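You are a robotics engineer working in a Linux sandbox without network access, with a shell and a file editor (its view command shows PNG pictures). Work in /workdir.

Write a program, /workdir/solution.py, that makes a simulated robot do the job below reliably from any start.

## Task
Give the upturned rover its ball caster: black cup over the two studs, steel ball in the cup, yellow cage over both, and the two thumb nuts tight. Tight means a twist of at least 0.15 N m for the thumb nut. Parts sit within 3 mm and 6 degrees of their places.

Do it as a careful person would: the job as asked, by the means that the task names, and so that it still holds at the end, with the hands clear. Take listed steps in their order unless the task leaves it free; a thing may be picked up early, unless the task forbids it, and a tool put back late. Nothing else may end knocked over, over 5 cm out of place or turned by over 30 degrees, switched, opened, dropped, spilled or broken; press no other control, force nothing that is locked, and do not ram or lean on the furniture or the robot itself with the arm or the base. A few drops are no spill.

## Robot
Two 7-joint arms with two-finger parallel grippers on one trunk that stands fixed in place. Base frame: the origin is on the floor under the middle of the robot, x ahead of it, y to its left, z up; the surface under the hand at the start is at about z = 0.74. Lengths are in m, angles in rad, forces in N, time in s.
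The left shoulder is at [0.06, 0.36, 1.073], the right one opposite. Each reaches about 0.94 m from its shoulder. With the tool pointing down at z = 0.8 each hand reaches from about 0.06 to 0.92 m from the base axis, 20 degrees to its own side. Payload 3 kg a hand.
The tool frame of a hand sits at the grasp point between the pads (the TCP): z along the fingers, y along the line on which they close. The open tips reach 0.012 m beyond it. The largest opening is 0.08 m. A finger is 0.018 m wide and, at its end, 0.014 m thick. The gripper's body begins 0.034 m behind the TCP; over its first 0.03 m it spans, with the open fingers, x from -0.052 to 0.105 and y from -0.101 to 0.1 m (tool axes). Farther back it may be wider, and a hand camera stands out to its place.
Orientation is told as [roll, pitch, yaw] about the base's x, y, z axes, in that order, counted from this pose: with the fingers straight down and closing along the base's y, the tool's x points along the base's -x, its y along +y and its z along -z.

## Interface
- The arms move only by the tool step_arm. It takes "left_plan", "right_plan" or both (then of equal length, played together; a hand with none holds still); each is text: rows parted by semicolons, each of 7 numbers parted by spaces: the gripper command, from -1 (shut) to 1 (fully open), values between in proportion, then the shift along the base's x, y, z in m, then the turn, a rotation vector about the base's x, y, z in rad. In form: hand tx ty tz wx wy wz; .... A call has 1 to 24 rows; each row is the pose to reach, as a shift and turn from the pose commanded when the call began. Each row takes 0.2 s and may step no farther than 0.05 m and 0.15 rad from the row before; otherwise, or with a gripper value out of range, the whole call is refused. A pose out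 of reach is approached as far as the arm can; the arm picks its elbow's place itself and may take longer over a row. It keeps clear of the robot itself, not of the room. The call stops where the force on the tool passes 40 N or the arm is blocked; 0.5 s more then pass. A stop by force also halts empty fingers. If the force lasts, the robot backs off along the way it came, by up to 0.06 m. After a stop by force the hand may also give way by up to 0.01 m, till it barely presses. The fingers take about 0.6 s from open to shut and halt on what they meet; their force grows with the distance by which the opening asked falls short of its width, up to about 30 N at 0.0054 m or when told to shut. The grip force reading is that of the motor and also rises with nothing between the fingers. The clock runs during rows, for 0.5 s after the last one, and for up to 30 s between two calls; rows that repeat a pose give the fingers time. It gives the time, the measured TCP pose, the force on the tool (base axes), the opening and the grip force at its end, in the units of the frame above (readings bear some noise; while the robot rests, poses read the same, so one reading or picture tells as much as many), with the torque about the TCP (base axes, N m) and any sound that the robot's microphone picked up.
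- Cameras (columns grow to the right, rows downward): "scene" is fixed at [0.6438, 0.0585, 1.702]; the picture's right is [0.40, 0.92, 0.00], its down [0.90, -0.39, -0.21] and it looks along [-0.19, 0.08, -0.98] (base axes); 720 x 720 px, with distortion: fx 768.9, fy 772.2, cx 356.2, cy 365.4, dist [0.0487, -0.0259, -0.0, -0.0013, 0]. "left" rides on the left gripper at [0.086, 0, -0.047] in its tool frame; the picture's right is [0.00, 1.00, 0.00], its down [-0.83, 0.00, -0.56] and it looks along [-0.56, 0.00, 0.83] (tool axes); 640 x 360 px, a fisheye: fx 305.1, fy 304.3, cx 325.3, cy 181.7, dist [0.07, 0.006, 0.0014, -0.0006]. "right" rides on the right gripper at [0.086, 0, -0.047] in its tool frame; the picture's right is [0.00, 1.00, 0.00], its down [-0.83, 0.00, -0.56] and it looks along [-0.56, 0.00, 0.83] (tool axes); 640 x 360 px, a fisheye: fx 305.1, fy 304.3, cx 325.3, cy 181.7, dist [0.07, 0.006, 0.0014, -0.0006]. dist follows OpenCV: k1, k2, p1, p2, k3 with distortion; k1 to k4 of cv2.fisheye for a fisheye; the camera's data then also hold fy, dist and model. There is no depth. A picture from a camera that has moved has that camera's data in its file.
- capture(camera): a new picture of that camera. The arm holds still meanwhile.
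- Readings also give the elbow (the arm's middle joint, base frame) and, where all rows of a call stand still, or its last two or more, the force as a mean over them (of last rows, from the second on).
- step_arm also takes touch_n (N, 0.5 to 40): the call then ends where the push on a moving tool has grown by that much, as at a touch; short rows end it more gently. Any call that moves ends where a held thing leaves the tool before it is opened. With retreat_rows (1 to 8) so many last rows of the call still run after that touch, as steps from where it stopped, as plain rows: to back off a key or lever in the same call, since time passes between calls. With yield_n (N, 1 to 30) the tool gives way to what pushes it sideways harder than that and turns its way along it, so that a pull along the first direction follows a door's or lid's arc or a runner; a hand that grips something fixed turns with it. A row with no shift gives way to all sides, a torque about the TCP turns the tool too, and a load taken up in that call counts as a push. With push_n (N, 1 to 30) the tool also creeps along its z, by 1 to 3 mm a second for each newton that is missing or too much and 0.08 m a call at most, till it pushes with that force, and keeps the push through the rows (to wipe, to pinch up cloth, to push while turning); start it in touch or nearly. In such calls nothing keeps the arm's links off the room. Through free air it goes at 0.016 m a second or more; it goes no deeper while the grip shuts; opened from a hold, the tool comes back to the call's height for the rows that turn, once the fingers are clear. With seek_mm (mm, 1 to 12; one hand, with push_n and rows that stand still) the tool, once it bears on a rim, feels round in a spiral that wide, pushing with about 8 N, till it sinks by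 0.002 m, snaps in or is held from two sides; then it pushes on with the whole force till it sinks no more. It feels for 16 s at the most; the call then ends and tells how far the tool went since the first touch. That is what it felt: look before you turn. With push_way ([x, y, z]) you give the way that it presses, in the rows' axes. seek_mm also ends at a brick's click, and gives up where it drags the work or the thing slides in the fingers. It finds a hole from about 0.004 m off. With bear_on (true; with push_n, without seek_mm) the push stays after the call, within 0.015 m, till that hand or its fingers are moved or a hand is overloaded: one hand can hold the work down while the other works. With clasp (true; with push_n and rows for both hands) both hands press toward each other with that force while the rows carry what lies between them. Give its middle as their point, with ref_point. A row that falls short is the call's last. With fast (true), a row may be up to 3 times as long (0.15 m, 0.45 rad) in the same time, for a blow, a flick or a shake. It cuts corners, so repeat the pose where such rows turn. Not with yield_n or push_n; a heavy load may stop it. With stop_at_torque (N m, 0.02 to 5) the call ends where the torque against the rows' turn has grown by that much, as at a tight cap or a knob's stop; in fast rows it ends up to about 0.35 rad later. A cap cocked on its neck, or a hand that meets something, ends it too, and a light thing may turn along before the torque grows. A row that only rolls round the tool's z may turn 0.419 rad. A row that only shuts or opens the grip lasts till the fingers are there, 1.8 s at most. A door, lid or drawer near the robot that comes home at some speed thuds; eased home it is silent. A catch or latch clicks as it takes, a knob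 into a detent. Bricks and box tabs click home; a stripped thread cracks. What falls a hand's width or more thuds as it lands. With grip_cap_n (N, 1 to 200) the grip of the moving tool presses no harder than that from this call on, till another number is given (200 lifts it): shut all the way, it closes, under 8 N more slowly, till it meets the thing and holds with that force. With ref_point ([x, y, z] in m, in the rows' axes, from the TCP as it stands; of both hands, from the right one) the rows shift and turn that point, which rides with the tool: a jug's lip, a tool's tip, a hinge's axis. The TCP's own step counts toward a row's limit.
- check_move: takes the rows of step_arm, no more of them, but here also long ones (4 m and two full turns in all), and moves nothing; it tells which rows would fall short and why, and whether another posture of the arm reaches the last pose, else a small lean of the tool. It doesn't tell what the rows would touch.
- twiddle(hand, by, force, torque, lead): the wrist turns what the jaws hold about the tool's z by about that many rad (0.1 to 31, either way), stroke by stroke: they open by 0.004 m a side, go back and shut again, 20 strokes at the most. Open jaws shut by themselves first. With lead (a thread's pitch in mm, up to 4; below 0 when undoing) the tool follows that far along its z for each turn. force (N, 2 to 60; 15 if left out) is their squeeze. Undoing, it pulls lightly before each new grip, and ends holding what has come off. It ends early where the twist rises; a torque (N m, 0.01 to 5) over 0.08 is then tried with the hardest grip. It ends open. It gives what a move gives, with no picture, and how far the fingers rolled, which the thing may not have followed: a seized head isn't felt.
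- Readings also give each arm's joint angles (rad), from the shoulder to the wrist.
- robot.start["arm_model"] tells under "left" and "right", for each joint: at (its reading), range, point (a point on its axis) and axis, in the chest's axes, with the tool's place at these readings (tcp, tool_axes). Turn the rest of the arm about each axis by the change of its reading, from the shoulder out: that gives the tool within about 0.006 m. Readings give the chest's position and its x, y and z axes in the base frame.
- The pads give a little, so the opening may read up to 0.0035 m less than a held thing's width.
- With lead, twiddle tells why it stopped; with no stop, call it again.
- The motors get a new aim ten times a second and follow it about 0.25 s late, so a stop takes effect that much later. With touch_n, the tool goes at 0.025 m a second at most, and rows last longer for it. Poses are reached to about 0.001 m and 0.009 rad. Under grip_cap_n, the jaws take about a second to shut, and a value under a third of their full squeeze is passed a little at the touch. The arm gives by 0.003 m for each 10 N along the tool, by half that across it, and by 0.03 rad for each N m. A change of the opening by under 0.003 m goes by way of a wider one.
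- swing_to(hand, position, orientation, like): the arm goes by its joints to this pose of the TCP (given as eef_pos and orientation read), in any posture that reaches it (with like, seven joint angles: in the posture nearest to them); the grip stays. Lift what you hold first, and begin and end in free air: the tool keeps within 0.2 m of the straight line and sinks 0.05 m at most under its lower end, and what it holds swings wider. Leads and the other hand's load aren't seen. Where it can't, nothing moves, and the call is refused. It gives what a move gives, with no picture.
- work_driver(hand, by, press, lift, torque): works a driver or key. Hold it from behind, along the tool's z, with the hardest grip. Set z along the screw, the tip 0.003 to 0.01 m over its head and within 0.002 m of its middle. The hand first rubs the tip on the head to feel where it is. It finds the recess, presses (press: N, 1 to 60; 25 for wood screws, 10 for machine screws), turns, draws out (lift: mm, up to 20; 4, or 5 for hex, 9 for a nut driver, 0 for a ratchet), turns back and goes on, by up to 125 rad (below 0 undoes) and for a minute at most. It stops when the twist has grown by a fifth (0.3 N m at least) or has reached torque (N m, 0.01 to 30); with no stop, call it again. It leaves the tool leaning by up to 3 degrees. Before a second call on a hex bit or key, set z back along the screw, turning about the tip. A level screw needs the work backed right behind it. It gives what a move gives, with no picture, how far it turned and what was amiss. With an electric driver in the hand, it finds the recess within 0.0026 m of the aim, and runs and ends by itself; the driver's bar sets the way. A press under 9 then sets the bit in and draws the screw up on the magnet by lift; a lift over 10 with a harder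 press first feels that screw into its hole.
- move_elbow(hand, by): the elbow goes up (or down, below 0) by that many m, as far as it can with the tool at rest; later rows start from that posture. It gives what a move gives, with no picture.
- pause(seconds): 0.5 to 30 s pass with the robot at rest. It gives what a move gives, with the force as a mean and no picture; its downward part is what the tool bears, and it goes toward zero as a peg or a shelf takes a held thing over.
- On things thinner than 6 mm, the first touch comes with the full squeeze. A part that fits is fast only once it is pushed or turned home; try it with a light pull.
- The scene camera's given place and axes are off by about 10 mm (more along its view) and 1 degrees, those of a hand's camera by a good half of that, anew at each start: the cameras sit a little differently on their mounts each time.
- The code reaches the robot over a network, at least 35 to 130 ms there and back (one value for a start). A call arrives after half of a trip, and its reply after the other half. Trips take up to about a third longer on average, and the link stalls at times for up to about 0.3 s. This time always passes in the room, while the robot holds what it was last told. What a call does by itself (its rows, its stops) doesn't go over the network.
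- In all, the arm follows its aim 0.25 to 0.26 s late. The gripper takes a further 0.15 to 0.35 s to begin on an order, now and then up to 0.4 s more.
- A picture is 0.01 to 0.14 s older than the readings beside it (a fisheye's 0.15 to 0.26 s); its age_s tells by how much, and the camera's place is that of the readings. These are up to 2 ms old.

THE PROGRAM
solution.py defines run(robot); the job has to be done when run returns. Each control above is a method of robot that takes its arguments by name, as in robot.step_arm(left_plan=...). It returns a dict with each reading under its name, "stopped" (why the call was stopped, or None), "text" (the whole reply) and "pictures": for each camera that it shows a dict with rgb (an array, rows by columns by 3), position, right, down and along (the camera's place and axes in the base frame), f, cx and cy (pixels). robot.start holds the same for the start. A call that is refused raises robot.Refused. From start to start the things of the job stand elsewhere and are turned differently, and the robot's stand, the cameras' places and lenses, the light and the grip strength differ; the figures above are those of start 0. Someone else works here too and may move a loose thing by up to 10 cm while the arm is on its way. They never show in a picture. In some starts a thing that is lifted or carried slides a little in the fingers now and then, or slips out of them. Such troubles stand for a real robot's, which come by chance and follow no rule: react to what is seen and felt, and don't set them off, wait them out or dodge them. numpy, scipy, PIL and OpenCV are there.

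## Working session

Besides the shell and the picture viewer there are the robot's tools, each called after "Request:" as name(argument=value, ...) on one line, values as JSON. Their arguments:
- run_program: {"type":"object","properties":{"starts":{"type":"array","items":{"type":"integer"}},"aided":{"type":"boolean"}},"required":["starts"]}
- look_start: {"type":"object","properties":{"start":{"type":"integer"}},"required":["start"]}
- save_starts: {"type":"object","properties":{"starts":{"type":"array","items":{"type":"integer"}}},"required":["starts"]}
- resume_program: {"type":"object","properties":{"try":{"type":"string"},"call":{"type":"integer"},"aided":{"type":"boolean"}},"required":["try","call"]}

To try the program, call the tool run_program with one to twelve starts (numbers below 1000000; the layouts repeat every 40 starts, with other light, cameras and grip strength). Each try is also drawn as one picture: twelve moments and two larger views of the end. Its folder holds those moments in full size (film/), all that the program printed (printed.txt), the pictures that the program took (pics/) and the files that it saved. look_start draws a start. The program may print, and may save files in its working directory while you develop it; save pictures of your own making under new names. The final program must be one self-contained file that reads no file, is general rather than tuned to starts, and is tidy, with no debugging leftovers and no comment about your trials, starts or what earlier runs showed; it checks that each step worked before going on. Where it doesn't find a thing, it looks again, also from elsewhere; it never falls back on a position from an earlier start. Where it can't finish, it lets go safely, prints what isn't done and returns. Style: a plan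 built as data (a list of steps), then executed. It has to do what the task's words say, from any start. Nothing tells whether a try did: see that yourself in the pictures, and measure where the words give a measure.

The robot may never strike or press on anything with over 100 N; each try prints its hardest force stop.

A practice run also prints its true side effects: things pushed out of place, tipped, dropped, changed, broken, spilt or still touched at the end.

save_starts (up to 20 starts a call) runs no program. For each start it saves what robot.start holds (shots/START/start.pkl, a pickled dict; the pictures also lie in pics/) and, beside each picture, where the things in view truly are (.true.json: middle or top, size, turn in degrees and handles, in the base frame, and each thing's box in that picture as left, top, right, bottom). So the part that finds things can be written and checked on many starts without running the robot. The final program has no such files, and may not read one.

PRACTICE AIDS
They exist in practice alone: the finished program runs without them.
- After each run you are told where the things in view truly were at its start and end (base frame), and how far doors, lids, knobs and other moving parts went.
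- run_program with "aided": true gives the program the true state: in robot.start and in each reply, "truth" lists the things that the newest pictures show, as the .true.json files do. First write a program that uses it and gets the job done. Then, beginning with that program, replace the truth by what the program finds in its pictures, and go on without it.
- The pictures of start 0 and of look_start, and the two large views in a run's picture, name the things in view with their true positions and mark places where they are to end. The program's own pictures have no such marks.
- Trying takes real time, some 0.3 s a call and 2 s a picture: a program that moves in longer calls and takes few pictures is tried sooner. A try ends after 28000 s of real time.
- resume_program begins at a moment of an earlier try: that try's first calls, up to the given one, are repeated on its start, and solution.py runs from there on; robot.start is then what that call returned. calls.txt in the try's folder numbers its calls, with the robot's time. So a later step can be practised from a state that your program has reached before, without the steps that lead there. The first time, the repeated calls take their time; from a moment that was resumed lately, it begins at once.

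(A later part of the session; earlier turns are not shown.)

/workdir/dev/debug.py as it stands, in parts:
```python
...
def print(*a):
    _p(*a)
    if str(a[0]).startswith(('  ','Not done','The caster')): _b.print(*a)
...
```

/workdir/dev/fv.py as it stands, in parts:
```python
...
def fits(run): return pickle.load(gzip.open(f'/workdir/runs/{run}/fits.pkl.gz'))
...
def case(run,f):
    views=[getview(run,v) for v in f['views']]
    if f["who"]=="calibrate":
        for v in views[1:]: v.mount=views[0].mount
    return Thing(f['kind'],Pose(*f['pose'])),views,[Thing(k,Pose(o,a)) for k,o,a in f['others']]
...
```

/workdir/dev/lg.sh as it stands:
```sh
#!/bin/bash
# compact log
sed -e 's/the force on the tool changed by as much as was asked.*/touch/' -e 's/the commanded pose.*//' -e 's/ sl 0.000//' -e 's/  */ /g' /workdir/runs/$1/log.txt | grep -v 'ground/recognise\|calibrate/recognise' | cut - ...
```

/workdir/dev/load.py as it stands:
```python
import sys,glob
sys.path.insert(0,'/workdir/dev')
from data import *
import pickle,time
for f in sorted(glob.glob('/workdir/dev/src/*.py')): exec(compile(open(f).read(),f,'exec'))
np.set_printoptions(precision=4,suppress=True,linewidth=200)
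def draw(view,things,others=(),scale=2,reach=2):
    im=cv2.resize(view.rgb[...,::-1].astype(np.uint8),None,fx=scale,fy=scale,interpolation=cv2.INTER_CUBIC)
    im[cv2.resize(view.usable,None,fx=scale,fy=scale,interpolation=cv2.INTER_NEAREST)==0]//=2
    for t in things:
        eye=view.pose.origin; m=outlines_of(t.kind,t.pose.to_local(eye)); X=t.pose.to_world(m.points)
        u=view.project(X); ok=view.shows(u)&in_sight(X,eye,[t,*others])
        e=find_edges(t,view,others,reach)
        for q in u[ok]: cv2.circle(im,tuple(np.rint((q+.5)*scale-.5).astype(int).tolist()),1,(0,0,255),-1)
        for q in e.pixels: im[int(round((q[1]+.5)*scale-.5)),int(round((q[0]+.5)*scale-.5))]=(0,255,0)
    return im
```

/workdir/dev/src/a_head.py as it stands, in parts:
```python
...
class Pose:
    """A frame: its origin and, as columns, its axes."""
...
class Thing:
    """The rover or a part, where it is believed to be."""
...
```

Request:
run_program(starts=[10,20,21,23,24,27,28,31], aided=true)

```text
start 10: the program ran to its end; ended at 618 s after 338 calls; force stops 0; side effects: none; picture: runs/022_start10/film.png
truly, at the start (base frame, m): upturned rover middle [0.69, -0.197, 0.787], turned 92.0 degrees; caster cup middle [0.688, 0.159, 0.757], turned -90.0 degrees; steel ball middle [0.543, -0.055, 0.753], turned 116.0 degrees; caster cage middle [0.598, 0.158, 0.763], turned -90.0 degrees; thumb nut middle [0.547, -0.187, 0.746], turned -111.0 degrees; thumb nut middle [0.65, -0.058, 0.746], turned 118.0 degrees; caster parts board middle [0.64, 0.119, 0.745], turned -90.0 degrees; nine-hole beam middle [0.81, -0.41, 0.745], turned -28.0 degrees; thirty-six-tooth gear middle [0.84, -0.49, 0.743], turned -90.0 degrees; forty-tooth gear middle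 [0.83, 0.029, 0.747], turned -126.0 degrees; twenty-four-tooth gear middle [0.83, -0.03, 0.747], turned -50.0 degrees
truly, at the end (base frame, m): upturned rover middle [0.689, -0.2, 0.787], turned 91.0 degrees; caster cup middle [0.745, -0.199, 0.802], turned -89.0 degrees; steel ball middle [0.745, -0.199, 0.822], turned -65.0 degrees; caster cage middle [0.745, -0.199, 0.814], turned -89.0 degrees; thumb nut middle [0.746, -0.252, 0.808], turned -38.0 degrees; thumb nut middle [0.744, -0.148, 0.808], turned -156.0 degrees; hard mouse pad middle [0.637, 0.493, 0.741], turned -87.0 degrees; main mouse middle [0.666, 0.474, 0.761], turned -48.0 degrees; main mouse second button middle [0.696, 0.481, 0.767], slid to -0.0 (shut 0.0, open 0.001)
truly, parts that move: main mouse main button slides from 0 (shut) to 1 (open) mm: -0 at the start, -0 to -0 on the way, -0 at the end; main mouse second button slides from 0 (shut) to 1 (open) mm: -0 at the start, -0 to -0 on the way, -0 at the end; main mouse wheel turns from 0 (shut) to 360 (open) degrees: -0 at the start, -0 to -0 on the way, -0 at the end
  the cup is not where it was
  the first nut holds against 0.28 N m, -0.1 mm above the cage
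  the second nut holds against 0.25 N m, -0.0 mm above the cage
The caster is fitted and both nuts are tight.

start 20: the program ran to its end; ended at 783 s after 408 calls; force stops 0; side effects: none; picture: runs/022_start20/film.png
truly, at the start (base frame, m): upturned rover middle [0.778, -0.176, 0.787], turned -80.0 degrees; caster cup middle [0.817, 0.163, 0.757], turned -84.0 degrees; steel ball middle [0.638, 0.135, 0.753], turned -71.0 degrees; caster cage middle [0.723, 0.178, 0.763], turned -84.0 degrees; thumb nut middle [0.638, -0.103, 0.746], turned 85.0 degrees; thumb nut middle [0.623, 0.209, 0.746], turned 164.0 degrees; caster parts board middle [0.774, 0.118, 0.745], turned -84.0 degrees
truly, at the end (base frame, m): upturned rover middle [0.78, -0.175, 0.787], turned -80.0 degrees; caster cup middle [0.725, -0.184, 0.802], turned -80.0 degrees; steel ball middle [0.725, -0.184, 0.822], turned -150.0 degrees; caster cage middle [0.725, -0.184, 0.814], turned -80.0 degrees; thumb nut middle [0.716, -0.133, 0.808], turned -78.0 degrees; thumb nut middle [0.734, -0.235, 0.808], turned 71.0 degrees
truly, parts that move: main mouse second button slides from 0 (shut) to 1 (open) mm: -0 at the start, -0 to -0 on the way, -0 at the end
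  the cage slipped out
  the first nut holds against 0.31 N m, 0.1 mm above the cage
  the second nut holds against 0.31 N m, -0.1 mm above the cage
The caster is fitted and both nuts are tight.

start 21: the program ran to its end; ended at 701 s after 385 calls; force stops 0; side effects: none; picture: runs/022_start21/film.png
truly, at the start (base frame, m): upturned rover middle [0.634, -0.087, 0.787], turned -89.0 degrees; caster cup middle [0.567, 0.294, 0.757], turned -29.0 degrees; steel ball middle [0.545, 0.137, 0.758], turned 108.0 degrees; caster cage middle [0.713, 0.25, 0.758], turned -88.0 degrees; thumb nut middle [0.499, -0.058, 0.746], turned -93.0 degrees; thumb nut middle [0.627, 0.186, 0.751], turned 61.0 degrees; caster parts board middle [0.573, 0.225, 0.745], turned -88.0 degrees; eject button middle [0.741, 0.521, 1.014], slid to -0.0 (shut 0.0, open 0.002); forty-tooth gear middle [0.78, 0.129, 0.747], turned -126.0 degrees; fifteen-hole beam middle [0.778, 0.284, 0.749], turned -88.0 degrees; twenty-four-tooth gear middle [0.78, 0.07, 0.747], turned -50.0 degrees; eleven-hole beam middle [0.806, 0.29, 0.749], turned -91.0 degrees; gears tray middle [0.81, 0.07, 0.76], turned -90.0 degrees; beams tray middle [0.82, 0.29, 0.76], turned -90.0 degrees; twenty-tooth gear middle [0.84, 0.129, 0.747], turned -111.0 degrees; thirty-six-tooth gear middle [0.78, 0.011, 0.747], turned -78.0 degrees
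truly, at the end (base frame, m): upturned rover middle [0.623, -0.087, 0.787], turned -87.0 degrees; caster cup middle [0.567, -0.091, 0.802], turned -87.0 degrees; steel ball middle [0.567, -0.091, 0.822], turned -176.0 degrees; caster cage middle [0.567, -0.091, 0.814], turned -87.0 degrees; thumb nut middle [0.564, -0.038, 0.808], turned 177.0 degrees; thumb nut middle [0.57, -0.142, 0.808], turned 116.0 degrees; main mouse middle [0.616, 0.574, 0.761], turned -48.0 degrees; hard mouse pad middle [0.587, 0.593, 0.741], turned -87.0 degrees; caster parts board middle [0.573, 0.225, 0.745], turned -88.0 degrees; main mouse main button middle [0.627, 0.603, 0.767], slid to -0.0 (shut 0.0, open 0.001); main mouse wheel middle [0.637, 0.593, 0.767], turned to -0.0 degrees (shut 0.0, open 360.0); main mouse second button middle [0.646, 0.581, 0.767], slid to -0.0 (shut 0.0, open 0.001)
truly, parts that move: eject button slides from 0 (shut) to 2 (open) mm: -0 at the start, -0 to -0 on the way, -0 at the end; main mouse main button slides from 0 (shut) to 1 (open) mm: -0 at the start, -0 to -0 on the way, -0 at the end; main mouse wheel turns from 0 (shut) to 360 (open) degrees: -0 at the start, -0 to -0 on the way, -0 at the end; main mouse second button slides from 0 (shut) to 1 (open) mm: -0 at the start, -0 to -0 on the way, -0 at the end; generator crank turns from 0 (shut) to 360 (open) degrees: -0 at the start, -0 to -0 on the way, -0 at the end
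  the first nut holds against 0.32 N m, 0.0 mm above the cage
  the second nut holds against 0.29 N m, 0.2 mm above the cage
The caster is fitted and both nuts are tight.

start 23: the program ran to its end; ended at 737 s after 397 calls; force stops 0; side effects: none; picture: runs/022_start23/film.png
truly, at the start (base frame, m): upturned rover middle [0.675, -0.081, 0.787], turned 78.0 degrees; caster cup middle [0.759, 0.35, 0.752], turned -93.0 degrees; steel ball middle [0.756, 0.162, 0.753], turned -66.0 degrees; caster cage middle [0.666, 0.32, 0.763], turned 107.0 degrees; thumb nut middle [0.592, 0.374, 0.751], turned -123.0 degrees; thumb nut middle [0.534, 0.284, 0.746], turned 11.0 degrees; caster parts board middle [0.64, 0.26, 0.745], turned -90.0 degrees; memory stick middle [0.784, 0.434, 0.744], turned -71.0 degrees; fifteen-hole beam middle [0.828, 0.334, 0.749], turned -88.0 degrees; forty-tooth gear middle [0.83, 0.179, 0.747], turned -126.0 degrees; eleven-hole beam middle [0.856, 0.34, 0.749], turned -91.0 degrees; beams tray middle [0.87, 0.34, 0.76], turned -90.0 degrees; twenty-four-tooth gear middle [0.83, 0.12, 0.747], turned -50.0 degrees; programming lead plug middle [0.782, 0.669, 0.968], turned -90.0 degrees; thirteen-hole beam middle [0.884, 0.349, 0.749], turned -91.0 degrees
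truly, at the end (base frame, m): upturned rover middle [0.673, -0.085, 0.787], turned 75.0 degrees; caster cup middle [0.727, -0.1, 0.802], turned -104.0 degrees; steel ball middle [0.727, -0.1, 0.822], turned 23.0 degrees; caster cage middle [0.727, -0.1, 0.814], turned 76.0 degrees; thumb nut middle [0.74, -0.05, 0.808], turned 19.0 degrees; thumb nut middle [0.713, -0.15, 0.808], turned -37.0 degrees
truly, parts that move: tower power button slides from 0 (shut) to 2 (open) mm: -0 at the start, -0 to -0 on the way, -0 at the end; main mouse second button slides from 0 (shut) to 1 (open) mm: -0 at the start, -0 to -0 on the way, -0 at the end; main mouse wheel turns from 0 (shut) to 360 (open) degrees: -0 at the start, -0 to -0 on the way, -0 at the end; main mouse main button slides from 0 (shut) to 1 (open) mm: -0 at the start, -0 to -0 on the way, -0 at the end
  the first nut holds against 0.45 N m, 0.0 mm above the cage
  the second nut holds against 0.36 N m, -0.1 mm above the cage
The caster is fitted and both nuts are tight.

start 24: the program ran to its end; ended at 589 s after 319 calls; force stops 0; side effects: none; picture: runs/022_start24/film.png
truly, at the start (base frame, m): upturned rover middle [0.687, -0.133, 0.787], turned 177.0 degrees; caster cup middle [0.738, 0.25, 0.757], turned -90.0 degrees; steel ball middle [0.82, 0.203, 0.753], turned 105.0 degrees; caster cage middle [0.646, 0.233, 0.763], turned 91.0 degrees; thumb nut middle [0.585, 0.185, 0.746], turned 11.0 degrees; thumb nut middle [0.622, -0.004, 0.746], turned -126.0 degrees; caster parts board middle [0.69, 0.21, 0.745], turned -90.0 degrees; eject button middle [0.841, 0.521, 1.014], slid to -0.0 (shut 0.0, open 0.002); memory stick middle [0.834, 0.384, 0.744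], turned -70.0 degrees; fifteen-hole beam middle [0.878, 0.284, 0.749], turned -88.0 degrees; eleven-hole beam middle [0.906, 0.29, 0.749], turned -91.0 degrees; nine-hole beam middle [0.86, -0.31, 0.745], turned -28.0 degrees; forty-tooth gear middle [0.88, 0.129, 0.747], turned -126.0 degrees; beams tray middle [0.92, 0.29, 0.76], turned -90.0 degrees; programming lead plug middle [0.832, 0.619, 0.968], turned -90.0 degrees; main mouse middle [0.716, 0.574, 0.761], turned -48.0 degrees
truly, at the end (base frame, m): upturned rover middle [0.686, -0.132, 0.787], turned 179.0 degrees; caster cup middle [0.687, -0.077, 0.802], turned 179.0 degrees; steel ball middle [0.687, -0.077, 0.822], turned 31.0 degrees; caster cage middle [0.687, -0.076, 0.814], turned 178.0 degrees; thumb nut middle [0.635, -0.075, 0.808], turned -9.0 degrees; thumb nut middle [0.739, -0.077, 0.808], turned -161.0 degrees
truly, parts that move: eject button slides from 0 (shut) to 2 (open) mm: -0 at the start, -0 to -0 on the way, -0 at the end
  the first nut holds against 0.26 N m, 0.0 mm above the cage
  the second nut holds against 0.28 N m, 0.1 mm above the cage
The caster is fitted and both nuts are tight.

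start 27: the program ran to its end; ended at 627 s after 336 calls; force stops 0; side effects: none; picture: runs/022_start27/film.png
truly, at the start (base frame, m): upturned rover middle [0.745, -0.125, 0.787], turned -162.0 degrees; caster cup middle [0.816, 0.236, 0.757], turned -85.0 degrees; steel ball middle [0.791, 0.109, 0.758], turned 105.0 degrees; caster cage middle [0.726, 0.228, 0.763], turned -85.0 degrees; thumb nut middle [0.628, 0.105, 0.746], turned 25.0 degrees; thumb nut middle [0.631, 0.019, 0.746], turned -108.0 degrees; caster parts board middle [0.772, 0.192, 0.745], turned -85.0 degrees
truly, at the end (base frame, m): upturned rover middle [0.738, -0.125, 0.787], turned -166.0 degrees; caster cup middle [0.725, -0.07, 0.802], turned -166.0 degrees; steel ball middle [0.725, -0.07, 0.822], turned -1.0 degrees; caster cage middle [0.725, -0.07, 0.814], turned 14.0 degrees; thumb nut middle [0.674, -0.083, 0.808], turned 30.0 degrees; thumb nut middle [0.775, -0.058, 0.808], turned -100.0 degrees
  the first nut holds against 0.29 N m, 0.0 mm above the cage
  the second nut holds against 0.25 N m, 0.1 mm above the cage
The caster is fitted and both nuts are tight.

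start 28: the program ran to its end; ended at 685 s after 389 calls; force stops 0; side effects: none; picture: runs/022_start28/film.png
truly, at the start (base frame, m): upturned rover middle [0.775, -0.052, 0.787], turned -98.0 degrees; caster cup middle [0.761, 0.271, 0.757], turned -89.0 degrees; steel ball middle [0.859, 0.204, 0.753], turned -5.0 degrees; caster cage middle [0.671, 0.269, 0.763], turned -89.0 degrees; thumb nut middle [0.752, 0.16, 0.751], turned -168.0 degrees; thumb nut middle [0.644, -0.026, 0.746], turned -12.0 degrees; caster parts board middle [0.714, 0.23, 0.745], turned -89.0 degrees
truly, at the end (base frame, m): upturned rover middle [0.773, -0.044, 0.787], turned -103.0 degrees; caster cup middle [0.718, -0.032, 0.802], turned -103.0 degrees; steel ball middle [0.718, -0.032, 0.822], turned -5.0 degrees; caster cage middle [0.718, -0.032, 0.814], turned -103.0 degrees; thumb nut middle [0.706, -0.082, 0.808], turned 128.0 degrees; thumb nut middle [0.73, 0.019, 0.808], turned 163.0 degrees
truly, parts that move: main mouse second button slides from 0 (shut) to 1 (open) mm: -0 at the start, -0 to -0 on the way, -0 at the end
  the first nut holds against 0.24 N m, 0.1 mm above the cage
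  the second nut holds against 0.25 N m, -0.1 mm above the cage
The caster is fitted and both nuts are tight.

start 31: the program ran to its end; ended at 675 s after 385 calls; force stops 0; side effects: none; picture: runs/022_start31/film.png
truly, at the start (base frame, m): upturned rover middle [0.761, -0.17, 0.787], turned 3.0 degrees; caster cup middle [0.787, 0.212, 0.757], turned 115.0 degrees; steel ball middle [0.738, 0.01, 0.753], turned -13.0 degrees; caster cage middle [0.706, 0.216, 0.763], turned -90.0 degrees; thumb nut middle [0.681, -0.024, 0.746], turned -92.0 degrees; thumb nut middle [0.602, 0.013, 0.746], turned -40.0 degrees; caster parts board middle [0.748, 0.176, 0.745], turned -90.0 degrees; memory stick middle [0.884, 0.334, 0.744], turned -70.0 degrees; fifteen-hole beam middle [0.928, 0.234, 0.749], turned -88.0 degrees; main mouse middle [0.766, 0.524, 0.761], turned -48.0 degrees; main mouse second button middle [0.796, 0.531, 0.767], slid to -0.0 (shut 0.0, open 0.001); eleven-hole beam middle [0.956, 0.239, 0.749], turned -91.0 degrees; hard mouse pad middle [0.737, 0.543, 0.741], turned -87.0 degrees; programming lead plug middle [0.882, 0.569, 0.968], turned -90.0 degrees; forty-tooth gear middle [0.93, 0.079, 0.747], turned -126.0 degrees; main mouse main button middle [0.776, 0.553, 0.767], slid to -0.0 (shut 0.0, open 0.001)
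truly, at the end (base frame, m): upturned rover middle [0.757, -0.17, 0.787], turned 0.0 degrees; caster cup middle [0.758, -0.226, 0.802], turned -180.0 degrees; steel ball middle [0.758, -0.226, 0.822], turned -25.0 degrees; caster cage middle [0.758, -0.226, 0.814], turned -180.0 degrees; thumb nut middle [0.705, -0.226, 0.808], turned -54.0 degrees; thumb nut middle [0.809, -0.226, 0.808], turned -164.0 degrees
truly, parts that move: main mouse second button slides from 0 (shut) to 1 (open) mm: -0 at the start, -0 to -0 on the way, -0 at the end; main mouse main button slides from 0 (shut) to 1 (open) mm: -0 at the start, -0 to -0 on the way, -0 at the end
  the first nut holds against 0.26 N m, 0.0 mm above the cage
  the second nut holds against 0.32 N m, 0.0 mm above the cage
The caster is fitted and both nuts are tight.
```

Request:
run_program(starts=[32,33,38,2,7,11,15,22], aided=true)

```text
start 32: the program ran to its end; ended at 671 s after 379 calls; force stops 0; side effects: none; picture: runs/023_start32/film.png
truly, at the start (base frame, m): upturned rover middle [0.755, -0.169, 0.787], turned -157.0 degrees; caster cup middle [0.774, 0.189, 0.757], turned 85.0 degrees; steel ball middle [0.856, 0.123, 0.753], turned -82.0 degrees; caster cage middle [0.698, 0.2, 0.763], turned -90.0 degrees; thumb nut middle [0.646, -0.005, 0.746], turned 129.0 degrees; thumb nut middle [0.624, 0.186, 0.746], turned 151.0 degrees; caster parts board middle [0.74, 0.16, 0.745], turned -90.0 degrees; memory stick middle [0.884, 0.334, 0.744], turned -70.0 degrees; fifteen-hole beam middle [0.928, 0.234, 0.749], turned -88.0 degrees; forty-tooth gear middle [0.93, 0.079, 0.747], turned -126.0 degrees; nine-hole beam middle [0.91, -0.36, 0.745], turned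 -28.0 degrees; eleven-hole beam middle [0.956, 0.239, 0.749], turned -91.0 degrees
truly, at the end (base frame, m): upturned rover middle [0.754, -0.165, 0.787], turned -159.0 degrees; caster cup middle [0.734, -0.113, 0.802], turned -159.0 degrees; steel ball middle [0.734, -0.113, 0.822], turned 106.0 degrees; caster cage middle [0.735, -0.114, 0.814], turned -159.0 degrees; thumb nut middle [0.783, -0.094, 0.808], turned 56.0 degrees; thumb nut middle [0.686, -0.132, 0.808], turned 145.0 degrees
truly, parts that move: main mouse second button slides from 0 (shut) to 1 (open) mm: -0 at the start, -0 to -0 on the way, -0 at the end
  the first nut holds against 0.26 N m, 0.0 mm above the cage
  the second nut holds against 0.30 N m, 0.0 mm above the cage
The caster is fitted and both nuts are tight.

start 33: the program ran to its end; ended at 628 s after 342 calls; force stops 0; side effects: none; picture: runs/023_start33/film.png
truly, at the start (base frame, m): upturned rover middle [0.684, -0.134, 0.787], turned 163.0 degrees; caster cup middle [0.708, 0.249, 0.757], turned -95.0 degrees; steel ball middle [0.646, 0.022, 0.753], turned -81.0 degrees; caster cage middle [0.632, 0.255, 0.763], turned -90.0 degrees; thumb nut middle [0.801, 0.146, 0.746], turned 0.0 degrees; thumb nut middle [0.814, 0.258, 0.746], turned -16.0 degrees; caster parts board middle [0.674, 0.215, 0.745], turned -90.0 degrees; nine-hole beam middle [0.86, -0.31, 0.745], turned -28.0 degrees
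truly, at the end (base frame, m): upturned rover middle [0.683, -0.134, 0.787], turned 164.0 degrees; caster cup middle [0.699, -0.08, 0.802], turned -16.0 degrees; steel ball middle [0.699, -0.08, 0.822], turned -126.0 degrees; caster cage middle [0.699, -0.08, 0.814], turned -16.0 degrees; thumb nut middle [0.749, -0.095, 0.808], turned 76.0 degrees; thumb nut middle [0.649, -0.066, 0.808], turned -104.0 degrees
  the cup stopped 23.8 mm from its seat; lining it up again
  the first nut holds against 0.27 N m, 0.1 mm above the cage
  the hand touched something beside the nut; choosing another grasp
  the second nut holds against 0.31 N m, -0.1 mm above the cage
The caster is fitted and both nuts are tight.

start 38: the program ran to its end; ended at 615 s after 339 calls; force stops 0; side effects: none; picture: runs/023_start38/film.png
truly, at the start (base frame, m): upturned rover middle [0.703, -0.03, 0.787], turned -3.0 degrees; caster cup middle [0.767, 0.351, 0.757], turned -88.0 degrees; steel ball middle [0.585, 0.157, 0.753], turned -65.0 degrees; caster cage middle [0.678, 0.347, 0.763], turned -88.0 degrees; thumb nut middle [0.786, 0.104, 0.746], turned -103.0 degrees; thumb nut middle [0.638, 0.128, 0.746], turned -67.0 degrees; caster parts board middle [0.721, 0.309, 0.745], turned -88.0 degrees; nine-hole beam middle [0.86, -0.21, 0.745], turned -28.0 degrees; memory stick middle [0.834, 0.484, 0.744], turned -70.0 degrees; fifteen-hole beam middle [0.878, 0.384, 0.749], turned -88.0 degrees
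truly, at the end (base frame, m): upturned rover middle [0.699, -0.038, 0.787], turned -15.0 degrees; caster cup middle [0.685, -0.092, 0.802], turned -14.0 degrees; steel ball middle [0.685, -0.092, 0.822], turned -35.0 degrees; caster cage middle [0.685, -0.092, 0.814], turned -15.0 degrees; thumb nut middle [0.735, -0.105, 0.808], turned -1.0 degrees; thumb nut middle [0.635, -0.078, 0.808], turned -42.0 degrees
  the first nut holds against 0.25 N m, 0.0 mm above the cage
  the second nut holds against 0.28 N m, 0.3 mm above the cage
The caster is fitted and both nuts are tight.

start 2: the program ran to its end; ended at 576 s after 319 calls; force stops 0; side effects: none; picture: runs/023_start2/film.png
truly, at the start (base frame, m): upturned rover middle [0.643, -0.072, 0.787], turned -99.0 degrees; caster cup middle [0.688, 0.25, 0.757], turned -90.0 degrees; steel ball middle [0.526, 0.075, 0.753], turned 59.0 degrees; caster cage middle [0.598, 0.25, 0.763], turned -90.0 degrees; thumb nut middle [0.773, 0.298, 0.746], turned -99.0 degrees; thumb nut middle [0.764, 0.248, 0.746], turned -174.0 degrees; eject button middle [0.791, 0.521, 1.014], slid to -0.0 (shut 0.0, open 0.002); caster parts board middle [0.64, 0.21, 0.745], turned -90.0 degrees; nine-hole beam middle [0.81, -0.31, 0.745], turned -28.0 degrees; model wheel middle [0.844, -0.15, 0.755], turned -58.0 degrees; programming lead plug middle [0.781, 0.619, 0.968], turned -90.0 degrees; memory stick middle [0.784, 0.384, 0.744], turned -70.0 degrees; thirty-six-tooth gear middle [0.84, -0.39, 0.743], turned -90.0 degrees; model wheel middle [0.896, -0.21, 0.755], turned -62.0 degrees; wheels tray middle [0.87, -0.15, 0.76], turned -90.0 degrees; main mouse middle [0.666, 0.574, 0.761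], turned -48.0 degrees
truly, at the end (base frame, m): upturned rover middle [0.643, -0.062, 0.787], turned -98.0 degrees; caster cup middle [0.588, -0.055, 0.802], turned -97.0 degrees; steel ball middle [0.588, -0.055, 0.822], turned 53.0 degrees; caster cage middle [0.588, -0.055, 0.814], turned -97.0 degrees; thumb nut middle [0.581, -0.106, 0.808], turned 52.0 degrees; thumb nut middle [0.595, -0.003, 0.808], turned 96.0 degrees; eject button middle [0.791, 0.521, 1.014], slid to -0.0 (shut 0.0, open 0.002)
truly, parts that move: eject button slides from 0 (shut) to 2 (open) mm: -0 at the start, -0 to -0 on the way, -0 at the end
  the nut is not where it was
  the first nut holds against 0.32 N m, -0.2 mm above the cage
  the hand touched something beside the nut; choosing another grasp
  the second nut holds against 0.27 N m, 0.1 mm above the cage
The caster is fitted and both nuts are tight.

start 7: the program ran to its end; ended at 539 s after 315 calls; force stops 0; side effects: none; picture: runs/023_start7/film.png
truly, at the start (base frame, m): upturned rover middle [0.73, -0.039, 0.787], turned -92.0 degrees; caster cup middle [0.694, 0.36, 0.757], turned 113.0 degrees; steel ball middle [0.689, 0.227, 0.758], turned 87.0 degrees; caster cage middle [0.617, 0.314, 0.763], turned -84.0 degrees; thumb nut middle [0.656, 0.092, 0.746], turned 98.0 degrees; thumb nut middle [0.591, 0.07, 0.746], turned 169.0 degrees; caster parts board middle [0.682, 0.301, 0.745], turned -83.0 degrees; nine-hole beam middle [0.86, -0.26, 0.745], turned -28.0 degrees; model wheel middle [0.894, -0.1, 0.755], turned -58.0 degrees; wheels tray middle [0.92, -0.1, 0.76], turned -90.0 degrees; model wheel middle [0.946, -0.16, 0.755], turned -62.0 degrees; thirty-six-tooth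 gear middle [0.89, -0.34, 0.743], turned -90.0 degrees; eject button middle [0.841, 0.571, 1.014], slid to -0.0 (shut 0.0, open 0.002)
truly, at the end (base frame, m): upturned rover middle [0.728, -0.039, 0.787], turned -93.0 degrees; caster cup middle [0.672, -0.037, 0.802], turned 87.0 degrees; steel ball middle [0.672, -0.037, 0.822], turned 145.0 degrees; caster cage middle [0.672, -0.036, 0.814], turned -93.0 degrees; thumb nut middle [0.675, 0.016, 0.808], turned 76.0 degrees; thumb nut middle [0.67, -0.088, 0.808], turned 82.0 degrees
truly, parts that move: eject button slides from 0 (shut) to 2 (open) mm: -0 at the start, -0 to -0 on the way, -0 at the end; main mouse second button slides from 0 (shut) to 1 (open) mm: -0 at the start, -0 to -0 on the way, -0 at the end; tower power button slides from 0 (shut) to 2 (open) mm: -0 at the start, -0 to -0 on the way, -0 at the end
  the first nut holds against 0.25 N m, -0.1 mm above the cage
  the second nut holds against 0.31 N m, 0.0 mm above the cage
The caster is fitted and both nuts are tight.

start 11: the program ran to its end; ended at 331 s after 187 calls; force stops 0; side effects: none; picture: runs/023_start11/film.png
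truly, at the start (base frame, m): upturned rover middle [0.65, -0.131, 0.787], turned -52.0 degrees; caster cup middle [0.688, 0.2, 0.757], turned -90.0 degrees; steel ball middle [0.766, 0.265, 0.753], turned -70.0 degrees; caster cage middle [0.622, 0.162, 0.763], turned 85.0 degrees; thumb nut middle [0.522, 0.12, 0.746], turned -148.0 degrees; thumb nut middle [0.775, 0.166, 0.746], turned 7.0 degrees; caster parts board middle [0.64, 0.16, 0.745], turned -90.0 degrees; model wheel middle [0.844, -0.2, 0.755], turned -58.0 degrees; thirty-six-tooth gear middle [0.83, -0.039, 0.747], turned -78.0 degrees; wheels tray middle [0.87, -0.2, 0.76], turned -90.0 degrees; model wheel middle [0.896, -0.14, 0.755], turned -52.0 degrees; nine-hole beam middle [0.81, -0.36, 0.745], turned -28.0 degrees; model wheel middle [0.896, -0.26, 0.755], turned -62.0 degrees; twenty-four-tooth gear middle [0.83, 0.02, 0.747], turned -50.0 degrees; memory stick middle [0.784, 0.334, 0.744], turned -70.0 degrees; gears tray middle [0.86, 0.02, 0.76], turned -90.0 degrees
truly, at the end (base frame, m): upturned rover middle [0.65, -0.131, 0.787], turned -52.0 degrees; caster cup middle [0.606, -0.165, 0.802], turned -52.0 degrees; steel ball middle [0.606, -0.165, 0.822], turned -2.0 degrees; caster cage middle [0.622, 0.162, 0.763], turned 85.0 degrees; thumb nut middle [0.522, 0.12, 0.746], turned -148.0 degrees; thumb nut middle [0.775, 0.166, 0.746], turned 7.0 degrees; main mouse middle [0.666, 0.524, 0.761], turned -48.0 degrees; hard mouse pad middle [0.637, 0.543, 0.741], turned -87.0 degrees
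truly, parts that move: main mouse second button slides from 0 (shut) to 1 (open) mm: -0 at the start, -0 to -0 on the way, -0 at the end; tower power button slides from 0 (shut) to 2 (open) mm: -0 at the start, -0 to -0 on the way, -0 at the end; main mouse main button slides from 0 (shut) to 1 (open) mm: -0 at the start, -0 to -0 on the way, -0 at the end
  the cage is not where it was
  the cage is not where it was
  the cage is not where it was
  the cage is not where it was
  the cage is not where it was
  the cage is not where it was
  the cage is not where it was
  the cage is not where it was
Not done: put the cage over both; put the first nut on its stud; tighten the first nut; put the second nut on its stud; tighten the second nut

start 15: the program ran to its end; ended at 546 s after 307 calls; force stops 0; side effects: none; picture: runs/023_start15/film.png
truly, at the start (base frame, m): upturned rover middle [0.635, -0.131, 0.787], turned 135.0 degrees; caster cup middle [0.688, 0.2, 0.757], turned -90.0 degrees; steel ball middle [0.755, 0.256, 0.753], turned -10.0 degrees; caster cage middle [0.612, 0.147, 0.763], turned -85.0 degrees; thumb nut middle [0.773, 0.209, 0.746], turned -171.0 degrees; thumb nut middle [0.523, 0.155, 0.746], turned 54.0 degrees; eject button middle [0.791, 0.471, 1.014], slid to -0.0 (shut 0.0, open 0.002); programming lead plug middle [0.782, 0.569, 0.968], turned -90.0 degrees; disc tray middle [0.858, 0.532, 1.036], slid to 0.0 (shut 0.0, open 0.14); caster parts board middle [0.64, 0.16, 0.745], turned -90.0 degrees; tower power button middle [0.791, 0.53, 0.854], slid to -0.0 (shut 0.0, open 0.002); memory stick middle [0.784, 0.334, 0.744], turned -70.0 degrees; main mouse middle [0.666, 0.524, 0.761], turned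 -48.0 degrees; main mouse second button middle [0.696, 0.531, 0.767], slid to -0.0 (shut 0.0, open 0.001); main mouse wheel middle [0.687, 0.543, 0.767], turned to -0.0 degrees (shut 0.0, open 360.0); main mouse main button middle [0.676, 0.553, 0.767], slid to -0.0 (shut 0.0, open 0.001)
truly, at the end (base frame, m): upturned rover middle [0.633, -0.131, 0.787], turned 135.0 degrees; caster cup middle [0.672, -0.092, 0.802], turned 135.0 degrees; steel ball middle [0.672, -0.092, 0.822], turned -130.0 degrees; caster cage middle [0.673, -0.091, 0.814], turned 135.0 degrees; thumb nut middle [0.635, -0.055, 0.808], turned 151.0 degrees; thumb nut middle [0.709, -0.128, 0.808], turned 165.0 degrees; main mouse middle [0.666, 0.524, 0.761], turned -48.0 degrees; hard mouse pad middle [0.637, 0.543, 0.741], turned -87.0 degrees
truly, parts that move: eject button slides from 0 (shut) to 2 (open) mm: -0 at the start, -0 to -0 on the way, -0 at the end; disc tray slides from 0 (shut) to 140 (open) mm: 0 at the start, 0 to 0 on the way, 0 at the end; tower power button slides from 0 (shut) to 2 (open) mm: -0 at the start, -0 to -0 on the way, -0 at the end; main mouse second button slides from 0 (shut) to 1 (open) mm: -0 at the start, -0 to -0 on the way, -0 at the end; main mouse wheel turns from 0 (shut) to 360 (open) degrees: -0 at the start, -0 to -0 on the way, -0 at the end; main mouse main button slides from 0 (shut) to 1 (open) mm: -0 at the start, -0 to -0 on the way, -0 at the end
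  the first nut holds against 0.38 N m, 0.1 mm above the cage
  the second nut holds against 0.33 N m, 0.0 mm above the cage
The caster is fitted and both nuts are tight.

start 22: the program ran to its end; ended at 549 s after 294 calls; force stops 0; side effects: none; picture: runs/023_start22/film.png
truly, at the start (base frame, m): upturned rover middle [0.602, -0.112, 0.787], turned -13.0 degrees; caster cup middle [0.65, 0.27, 0.757], turned -90.0 degrees; steel ball middle [0.702, 0.059, 0.753], turned -97.0 degrees; caster cage middle [0.548, 0.25, 0.763], turned -90.0 degrees; thumb nut middle [0.468, 0.136, 0.746], turned 158.0 degrees; thumb nut middle [0.494, 0.359, 0.746], turned -53.0 degrees; caster parts board middle [0.59, 0.21, 0.745], turned -90.0 degrees; nine-hole beam middle [0.76, -0.31, 0.745], turned -28.0 degrees; thirty-six-tooth gear middle [0.79, -0.39, 0.743], turned -90.0 degrees; model wheel middle [0.794, -0.15, 0.755], turned -58.0 degrees; fifteen-hole beam middle [0.778, 0.284, 0.749], turned -88.0 degrees; memory stick middle [0.734, 0.384, 0.744], turned -70.0 degrees; forty-tooth gear middle [0.78, 0.129, 0.747], turned -126.0 degrees; model wheel middle [0.846, -0.21, 0.755], turned -62.0 degrees; wheels tray middle [0.82, -0.15, 0.76], turned -90.0 degrees; eleven-hole beam middle [0.806, 0.29, 0.749], turned -91.0 degrees
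truly, at the end (base frame, m): upturned rover middle [0.596, -0.115, 0.787], turned -16.0 degrees; caster cup middle [0.58, -0.169, 0.802], turned -16.0 degrees; steel ball middle [0.58, -0.169, 0.822], turned -84.0 degrees; caster cage middle [0.58, -0.169, 0.814], turned -16.0 degrees; thumb nut middle [0.531, -0.155, 0.808], turned 121.0 degrees; thumb nut middle [0.631, -0.184, 0.808], turned -46.0 degrees; main mouse middle [0.616, 0.574, 0.761], turned -48.0 degrees; hard mouse pad middle [0.587, 0.593, 0.741], turned -87.0 degrees; main mouse second button middle [0.646, 0.581, 0.767], slid to -0.0 (shut 0.0, open 0.001); caster parts board middle [0.59, 0.21, 0.745], turned -90.0 degrees
truly, parts that move: generator crank turns from 0 (shut) to 360 (open) degrees: -0 at the start, -0 to -0 on the way, -0 at the end; generator pinion turns from 0 (shut) to 360 (open) degrees: 0 at the start, 0 to 0 on the way, 0 at the end; main mouse main button slides from 0 (shut) to 1 (open) mm: -0 at the start, -0 to -0 on the way, -0 at the end; main mouse wheel turns from 0 (shut) to 360 (open) degrees: -0 at the start, -0 to -0 on the way, -0 at the end; main mouse second button slides from 0 (shut) to 1 (open) mm: -0 at the start, -0 to -0 on the way, -0 at the end
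  the first nut holds against 0.36 N m, 0.1 mm above the cage
  the second nut holds against 0.25 N m, -0.2 mm above the cage
The caster is fitted and both nuts are tight.
```

```bash
cd /workdir && grep -oh "heard: [a-z ,]*" runs/02[0-3]_*/calls_log.txt | sort | uniq -c
```

```text
      3 heard: thud
```

```bash
cd /workdir && dev/lg.sh 023_start11 170 | sed -n '/put the cage/,$p' | grep "cage" | head -14; echo; dev/lg.sh 023_start38 150 | grep "rover \[\|^put\|^tight\|shift" | cut -c1-130 | tail -24; echo; dev/lg.sh 023_start33 170 | sed -n '/put the cup/,/put the ball/p' | tail -12
```

```text
put the cage over both
 fit recognise/recognise cage ['126l'] sup 0.98 at [0.6229 0.1626 0.7451] yaw 1.490 moved [-0.4 0.3 2.6] err [0.9 0.6 0.1]
 grasp #91 cage right cost 0.1 crowd 0.0 yaw 1.49 lean 0.00 direct True
 fit fetch/pick cage ['126l', '139r'] sup 0.33 at [0.6225 0.1626 0.7449] yaw 1.477 moved [-0.4 -0. -0.2] err [ 0.5 0.6 -0.1]
 the cage is not where it was
 fit recognise/recognise cage ['151l'] sup 1.00 at [0.6229 0.1627 0.7451] yaw 1.490 moved [-0.5 0.4 2.6] err [0.9 0.7 0.1]
 grasp #103 cage right cost 0.1 crowd 0.0 yaw 1.49 lean 0.00 direct True
 fit fetch/pick cage ['151l', '163r'] sup 0.32 at [0.6224 0.1627 0.7451] yaw 1.474 moved [-0.5 0. -0. ] err [0.4 0.7 0.1]
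 the cage is not where it was
 fit recognise/recognise cage ['175l'] sup 1.00 at [0.6228 0.1627 0.7451] yaw 1.491 moved [-0.6 0.4 2.6] err [0.8 0.7 0.1]
 grasp #115 cage right cost 0.1 crowd 0.0 yaw 1.49 lean 0.00 direct True
 fit fetch/pick cage ['175l', '188r'] sup 0.36 at [0.6223 0.1627 0.7451] yaw 1.477 moved [-0.5 -0. -0. ] err [0.3 0.7 0.1]
 the cage is not where it was
 fit recognise/recognise cage ['201l'] sup 1.00 at [0.6228 0.1629 0.7453] yaw 1.491 moved [-0.5 0.3 2.8] err [0.8 0.9 0.3]

 fit take_up/calibrate rover ['011r', '015r', '020r', '024r'] sup 0.81 at [ 0.7011 -0.0859 0.79 ] yaw -0.034 moved [-4.5 -6. -0. ]
 fit recognise/recognise rover ['029r'] sup 0.88 at [ 0.7012 -0.0863 0.79 ] yaw -0.037 moved [0.8 0.2 0. ] err [ 1.1 -0.4 0. ]
put the cup over the studs
 fit trim_rover/rover_in rover ['071l'] sup 0.81 at [ 0.6996 -0.0853 0.79 ] yaw -0.048 moved [-1.6 1. -0. ] err [-0.5 0.6 0. ]
 fit trim_rover/rover_in rover ['085l'] sup 0.85 at [ 0.6997 -0.085 0.79 ] yaw -0.047 moved [ 0.2 0.3 -0. ] err [-0.3 0.9 -0. ]
put the ball in the cup
 fit fetch/rover_in rover ['088l'] sup 0.97 at [ 0.6994 -0.0832 0.79 ] yaw -0.056 moved [-0.4 1.8 -0. ] err [-0.7 2.7 -0. ]
 fit trim_rover/rover_in rover ['110r'] sup 0.85 at [ 0.7008 -0.0859 0.79 ] yaw -0.033 moved [ 1. -0.9 0. ] err [ 0.7 0. -0. ]
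 fit trim_rover/rover_in rover ['124r'] sup 0.90 at [ 0.7005 -0.0855 0.79 ] yaw -0.033 moved [-0.3 0.4 0. ] err [ 0.4 0.4 -0. ]
put the cage over both
 fit trim_rover/rover_in rover ['151l'] sup 0.79 at [ 0.6995 -0.0856 0.79 ] yaw -0.047 moved [-1. -0.1 -0. ] err [-0.6 0.3 -0. ]
 fit trim_rover/rover_in rover ['179l'] sup 0.76 at [ 0.6912 -0.0874 0.79 ] yaw -0.110 moved [-8.3 -1.7 -0. ] err [ 0. 0.2 -0. ]
 fit recognise/recognise rover ['182l'] sup 0.78 at [ 0.6916 -0.0867 0.79 ] yaw -0.113 moved [ 1. 1.4 -0. ] err [ 0.4 0.9 -0. ]
put the first nut on its stud
 fit fetch/rover_in rover ['186l'] sup 0.70 at [ 0.6914 -0.0862 0.79 ] yaw -0.114 moved [-0.2 0.5 0. ] err [0.2 1.4 0. ]
 fit trim_rover/rover_in rover ['203l'] sup 0.86 at [ 0.691 -0.0877 0.79 ] yaw -0.112 moved [-0.5 -1. -0. ] err [-0.2 -0.1 -0. ]
tighten the first nut
 fit trim_rover/rover_in rover ['214l'] sup 0.91 at [ 0.6913 -0.0877 0.79 ] yaw -0.112 moved [ 0.3 -0. -0. ] err [ 0.1 -0.1 -0. ]
put the second nut on its stud
 fit fetch/rover_in rover ['369l'] sup 0.73 at [ 0.6877 -0.0872 0.79 ] yaw -0.132 moved [-3.7 0.5 -0. ] err [ 0.4 2.3 -0. ]
 fit fetch/rover_in rover ['408r'] sup 0.80 at [ 0.6918 -0.0874 0.79 ] yaw -0.118 moved [0.5 0.3 0. ] err [ 4.6 2. -0. ]
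 fit trim_rover/rover_in rover ['427r'] sup 0.81 at [ 0.6876 -0.0906 0.79 ] yaw -0.124 moved [-3.8 -2.9 -0. ] err [ 0.4 -1.2 -0. ]
tighten the second nut
 fit trim_rover/rover_in rover ['454r'] sup 0.59 at [ 0.6848 -0.0945 0.79 ] yaw -0.208 moved [-2.7 -3.8 -0. ] err [-5.6 0.1 -0. ]

 #51 t=96.3 ['the left tool went since the first touch: [-0.0025, 0.0005, -0.0001]']
 the cup stopped 23.8 mm from its seat; lining it up again
 fit line_up/measure_grip cup ['099l'] sup 0.86 at [ 0.7018 -0.0786 0.8546] yaw 2.747 sl 0.010 moved [ 2.1 0.1 -0.1] err [ 0.8 0.4 -0.4]
 fit trim_rover/rover_in rover ['099l'] sup 0.80 at [ 0.7007 -0.0796 0.79 ] yaw 2.858 moved [ 0. -0.3 -0. ] err [ 0.3 0.9 -0. ]
 fit line_up/measure_grip cup ['101l'] sup 0.87 at [ 0.7001 -0.0789 0.8575] yaw 2.864 sl 0.006 moved [-0.3 0.2 -0. ] err [0.1 1.1 0.5]
 fit trim_rover/rover_in rover ['101l'] sup 0.70 at [ 0.7005 -0.0795 0.79 ] yaw 2.858 moved [-0.2 0.1 -0. ] err [ 0.1 0.9 -0. ]
 #65 t=110.0 ["stopped in row 3 (left hand): touch
 #66 t=114.7 ['the left tool went since the first touch: [0.0009, -0.0012, -0.0239]', 'stopped in row 2 (left hand): it sank and bears again, or is held from two sides; 
 fit trim_rover/rover_in rover ['118l'] sup 0.71 at [ 0.7003 -0.0797 0.79 ] yaw 2.858 moved [-0.2 -0.2 -0. ] err [-0. 0.7 -0. ]
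 fit install/shows_in_place cup ['118l'] sup 0.84 at [ 0.7007 -0.0792 0.7899] yaw 2.862 sl 0.014 moved [ 0.4 0.5 -0.1] err [ 0.7 0.8 -0.1]
== #70 t=118.5
put the ball in the cup
```

```bash
cd /workdir && grep -n "" runs/023_start38/log.txt | sed -n '/151l.*rover\|rover.*151l/,/put the first/p' | cut -c1-230 | sed 's/  */ /g'; awk -F'[ =]' '$3>=151 && $3<=180' runs/023_start38/calls_log.txt | grep step_arm | cut -c1-330; cd dev; python3 - <<'E'
from fv import *
run='023_start11'
f=[f for f in fits(run) if f['views'][-1][0]=='139r'][-1]
t,views,others=case(run,f); t=Thing('cage',Pose(*f['out']))
a=draw(views[-1],[t],others,2); b=draw(views[-1],[],others,2)
cv2.imwrite('m1.png',np.hstack([a[:,340:940],b[:,340:940]]))
print(views[-1].mount.error)
E
grep calibrate ../runs/023_start11/log.txt | grep mount | cut -c1-250
```

```text
44: fit trim_rover/rover_in rover ['151l'] sup 0.79 at [ 0.6995 -0.0856 0.79 ] yaw -0.047 sl 0.000 moved [-1. -0.1 -0. ] err [-0.6 0.3 -0. ]
45: #109 t=162.5 ["stopped in row 3 (left hand): the force on the tool changed by as much as was asked; the commanded pose now lies on the row's line, as far along as the tool got"]
46: #110 t=174.7 ['the left tool went since the first touch: [-0.0098, -0.0017, -0.0003]']
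47: fit trim_rover/rover_in rover ['179l'] sup 0.76 at [ 0.6912 -0.0874 0.79 ] yaw -0.110 sl 0.000 moved [-8.3 -1.7 -0. ] err [ 0. 0.2 -0. ]
48: fit recognise/recognise rover ['182l'] sup 0.78 at [ 0.6916 -0.0867 0.79 ] yaw -0.113 sl 0.000 moved [ 1. 1.4 -0. ] err [ 0.4 0.9 -0. ]
49: fit install/shows_in_place cage ['183l'] sup 0.91 at [ 0.6905 -0.0872 0.7957] yaw -0.113 sl 0.002 moved [-1. -0.5 -0.4] err [-0.5 0.8 -0.3]
50:== #119 t=183.6
51:put the first nut on its stud
#100 t=153.8 step_arm {'touch_n': 4.0} left rows=8 p=[0.6987, -0.0865, 0.8409] o=[0.012, -0.002, -0.052] F=[0.7, -0.6, -0.1] T=[0.02, 0.03, -0.01] w=0.0385 []
#102 t=155.7 step_arm {} left rows=1 p=[0.6985, -0.0865, 0.8407] o=[0.012, -0.002, -0.052] F=[0.0, 0.3, -0.5] T=[0.0, -0.01, 0.0] w=0.0385 []
#104 t=157.5 step_arm {} left rows=1 p=[0.6989, -0.0855, 0.8415] o=[0.012, -0.002, -0.052] F=[0.3, -0.5, -0.4] T=[0.0, -0.01, -0.02] w=0.0385 []
#106 t=159.4 step_arm {} left rows=1 p=[0.6984, -0.0858, 0.8415] o=[0.007, -0.003, -0.045] F=[-0.8, -0.9, -0.3] T=[0.02, 0.01, -0.02] w=0.0385 []
#108 t=161.2 step_arm {} left rows=1 p=[0.6984, -0.0858, 0.8403] o=[0.007, -0.003, -0.045] F=[0.1, -0.4, -0.5] T=[-0.01, 0.03, -0.02] w=0.0385 []
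#109 t=162.5 step_arm {'touch_n': 4.0} left rows=6 p=[0.6983, -0.0852, 0.8353] o=[0.007, -0.003, -0.045] F=[0.0, -0.1, -1.2] T=[-0.02, -0.02, 0.02] w=0.0385 ["stopped in row 3 (left hand): the force on the tool changed by as much as was asked; the commanded pose now lies on the row's line, as far along as the tool got"]
#110 t=174.7 step_arm {'push_n': 8, 'seek_mm': 3} left rows=2 p=[0.6893, -0.0876, 0.8175] o=[0.002, -0.01, -0.115] F=[1.1, -0.5, 6.7] T=[-0.09, -0.12, 0.08] w=0.0385 ['the left tool went since the first touch: [-0.0098, -0.0017, -0.0003]']
#111 t=177.0 step_arm {} left rows=1 p=[0.6892, -0.0876, 0.8175] o=[0.001, -0.01, -0.117] F=[0.6, -0.5, -0.8] T=[-0.01, -0.01, -0.02] w=0.0462 []
#112 t=177.9 step_arm {} left rows=2 p=[0.6863, -0.0871, 0.875] o=[0.01, -0.005, -0.117] F=[0.4, -0.6, 0.9] T=[0.04, -0.01, 0.0] w=0.0462 []
[ 0.0002 -0.0036  0.0014  0.0009  0.0009 -0.0199]
      fit take_up/calibrate rover ['011r', '015r', '019r', '023r'] sup 0.83 at [ 0.6059 -0.1652  0.79  ] yaw -0.895 sl 0.000 moved [-1.8  1.5 -0. ] err [ 0.   0.3 -0. ] mount [ 0.0002 -0.0036  0.0014  0.0009  0.0009 -0.0199]
      fit take_up/calibrate cage ['035l', '039l', '043l', '047l'] sup 1.00 at [0.6227 0.1627 0.7453] yaw 1.490 sl 0.000 moved [-3.8  4.2  2.8] err [0.7 0.7 0.3] mount [-0.0019 -0.0039 -0.0112 -0.0115 -0.0064  0.0042]
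```

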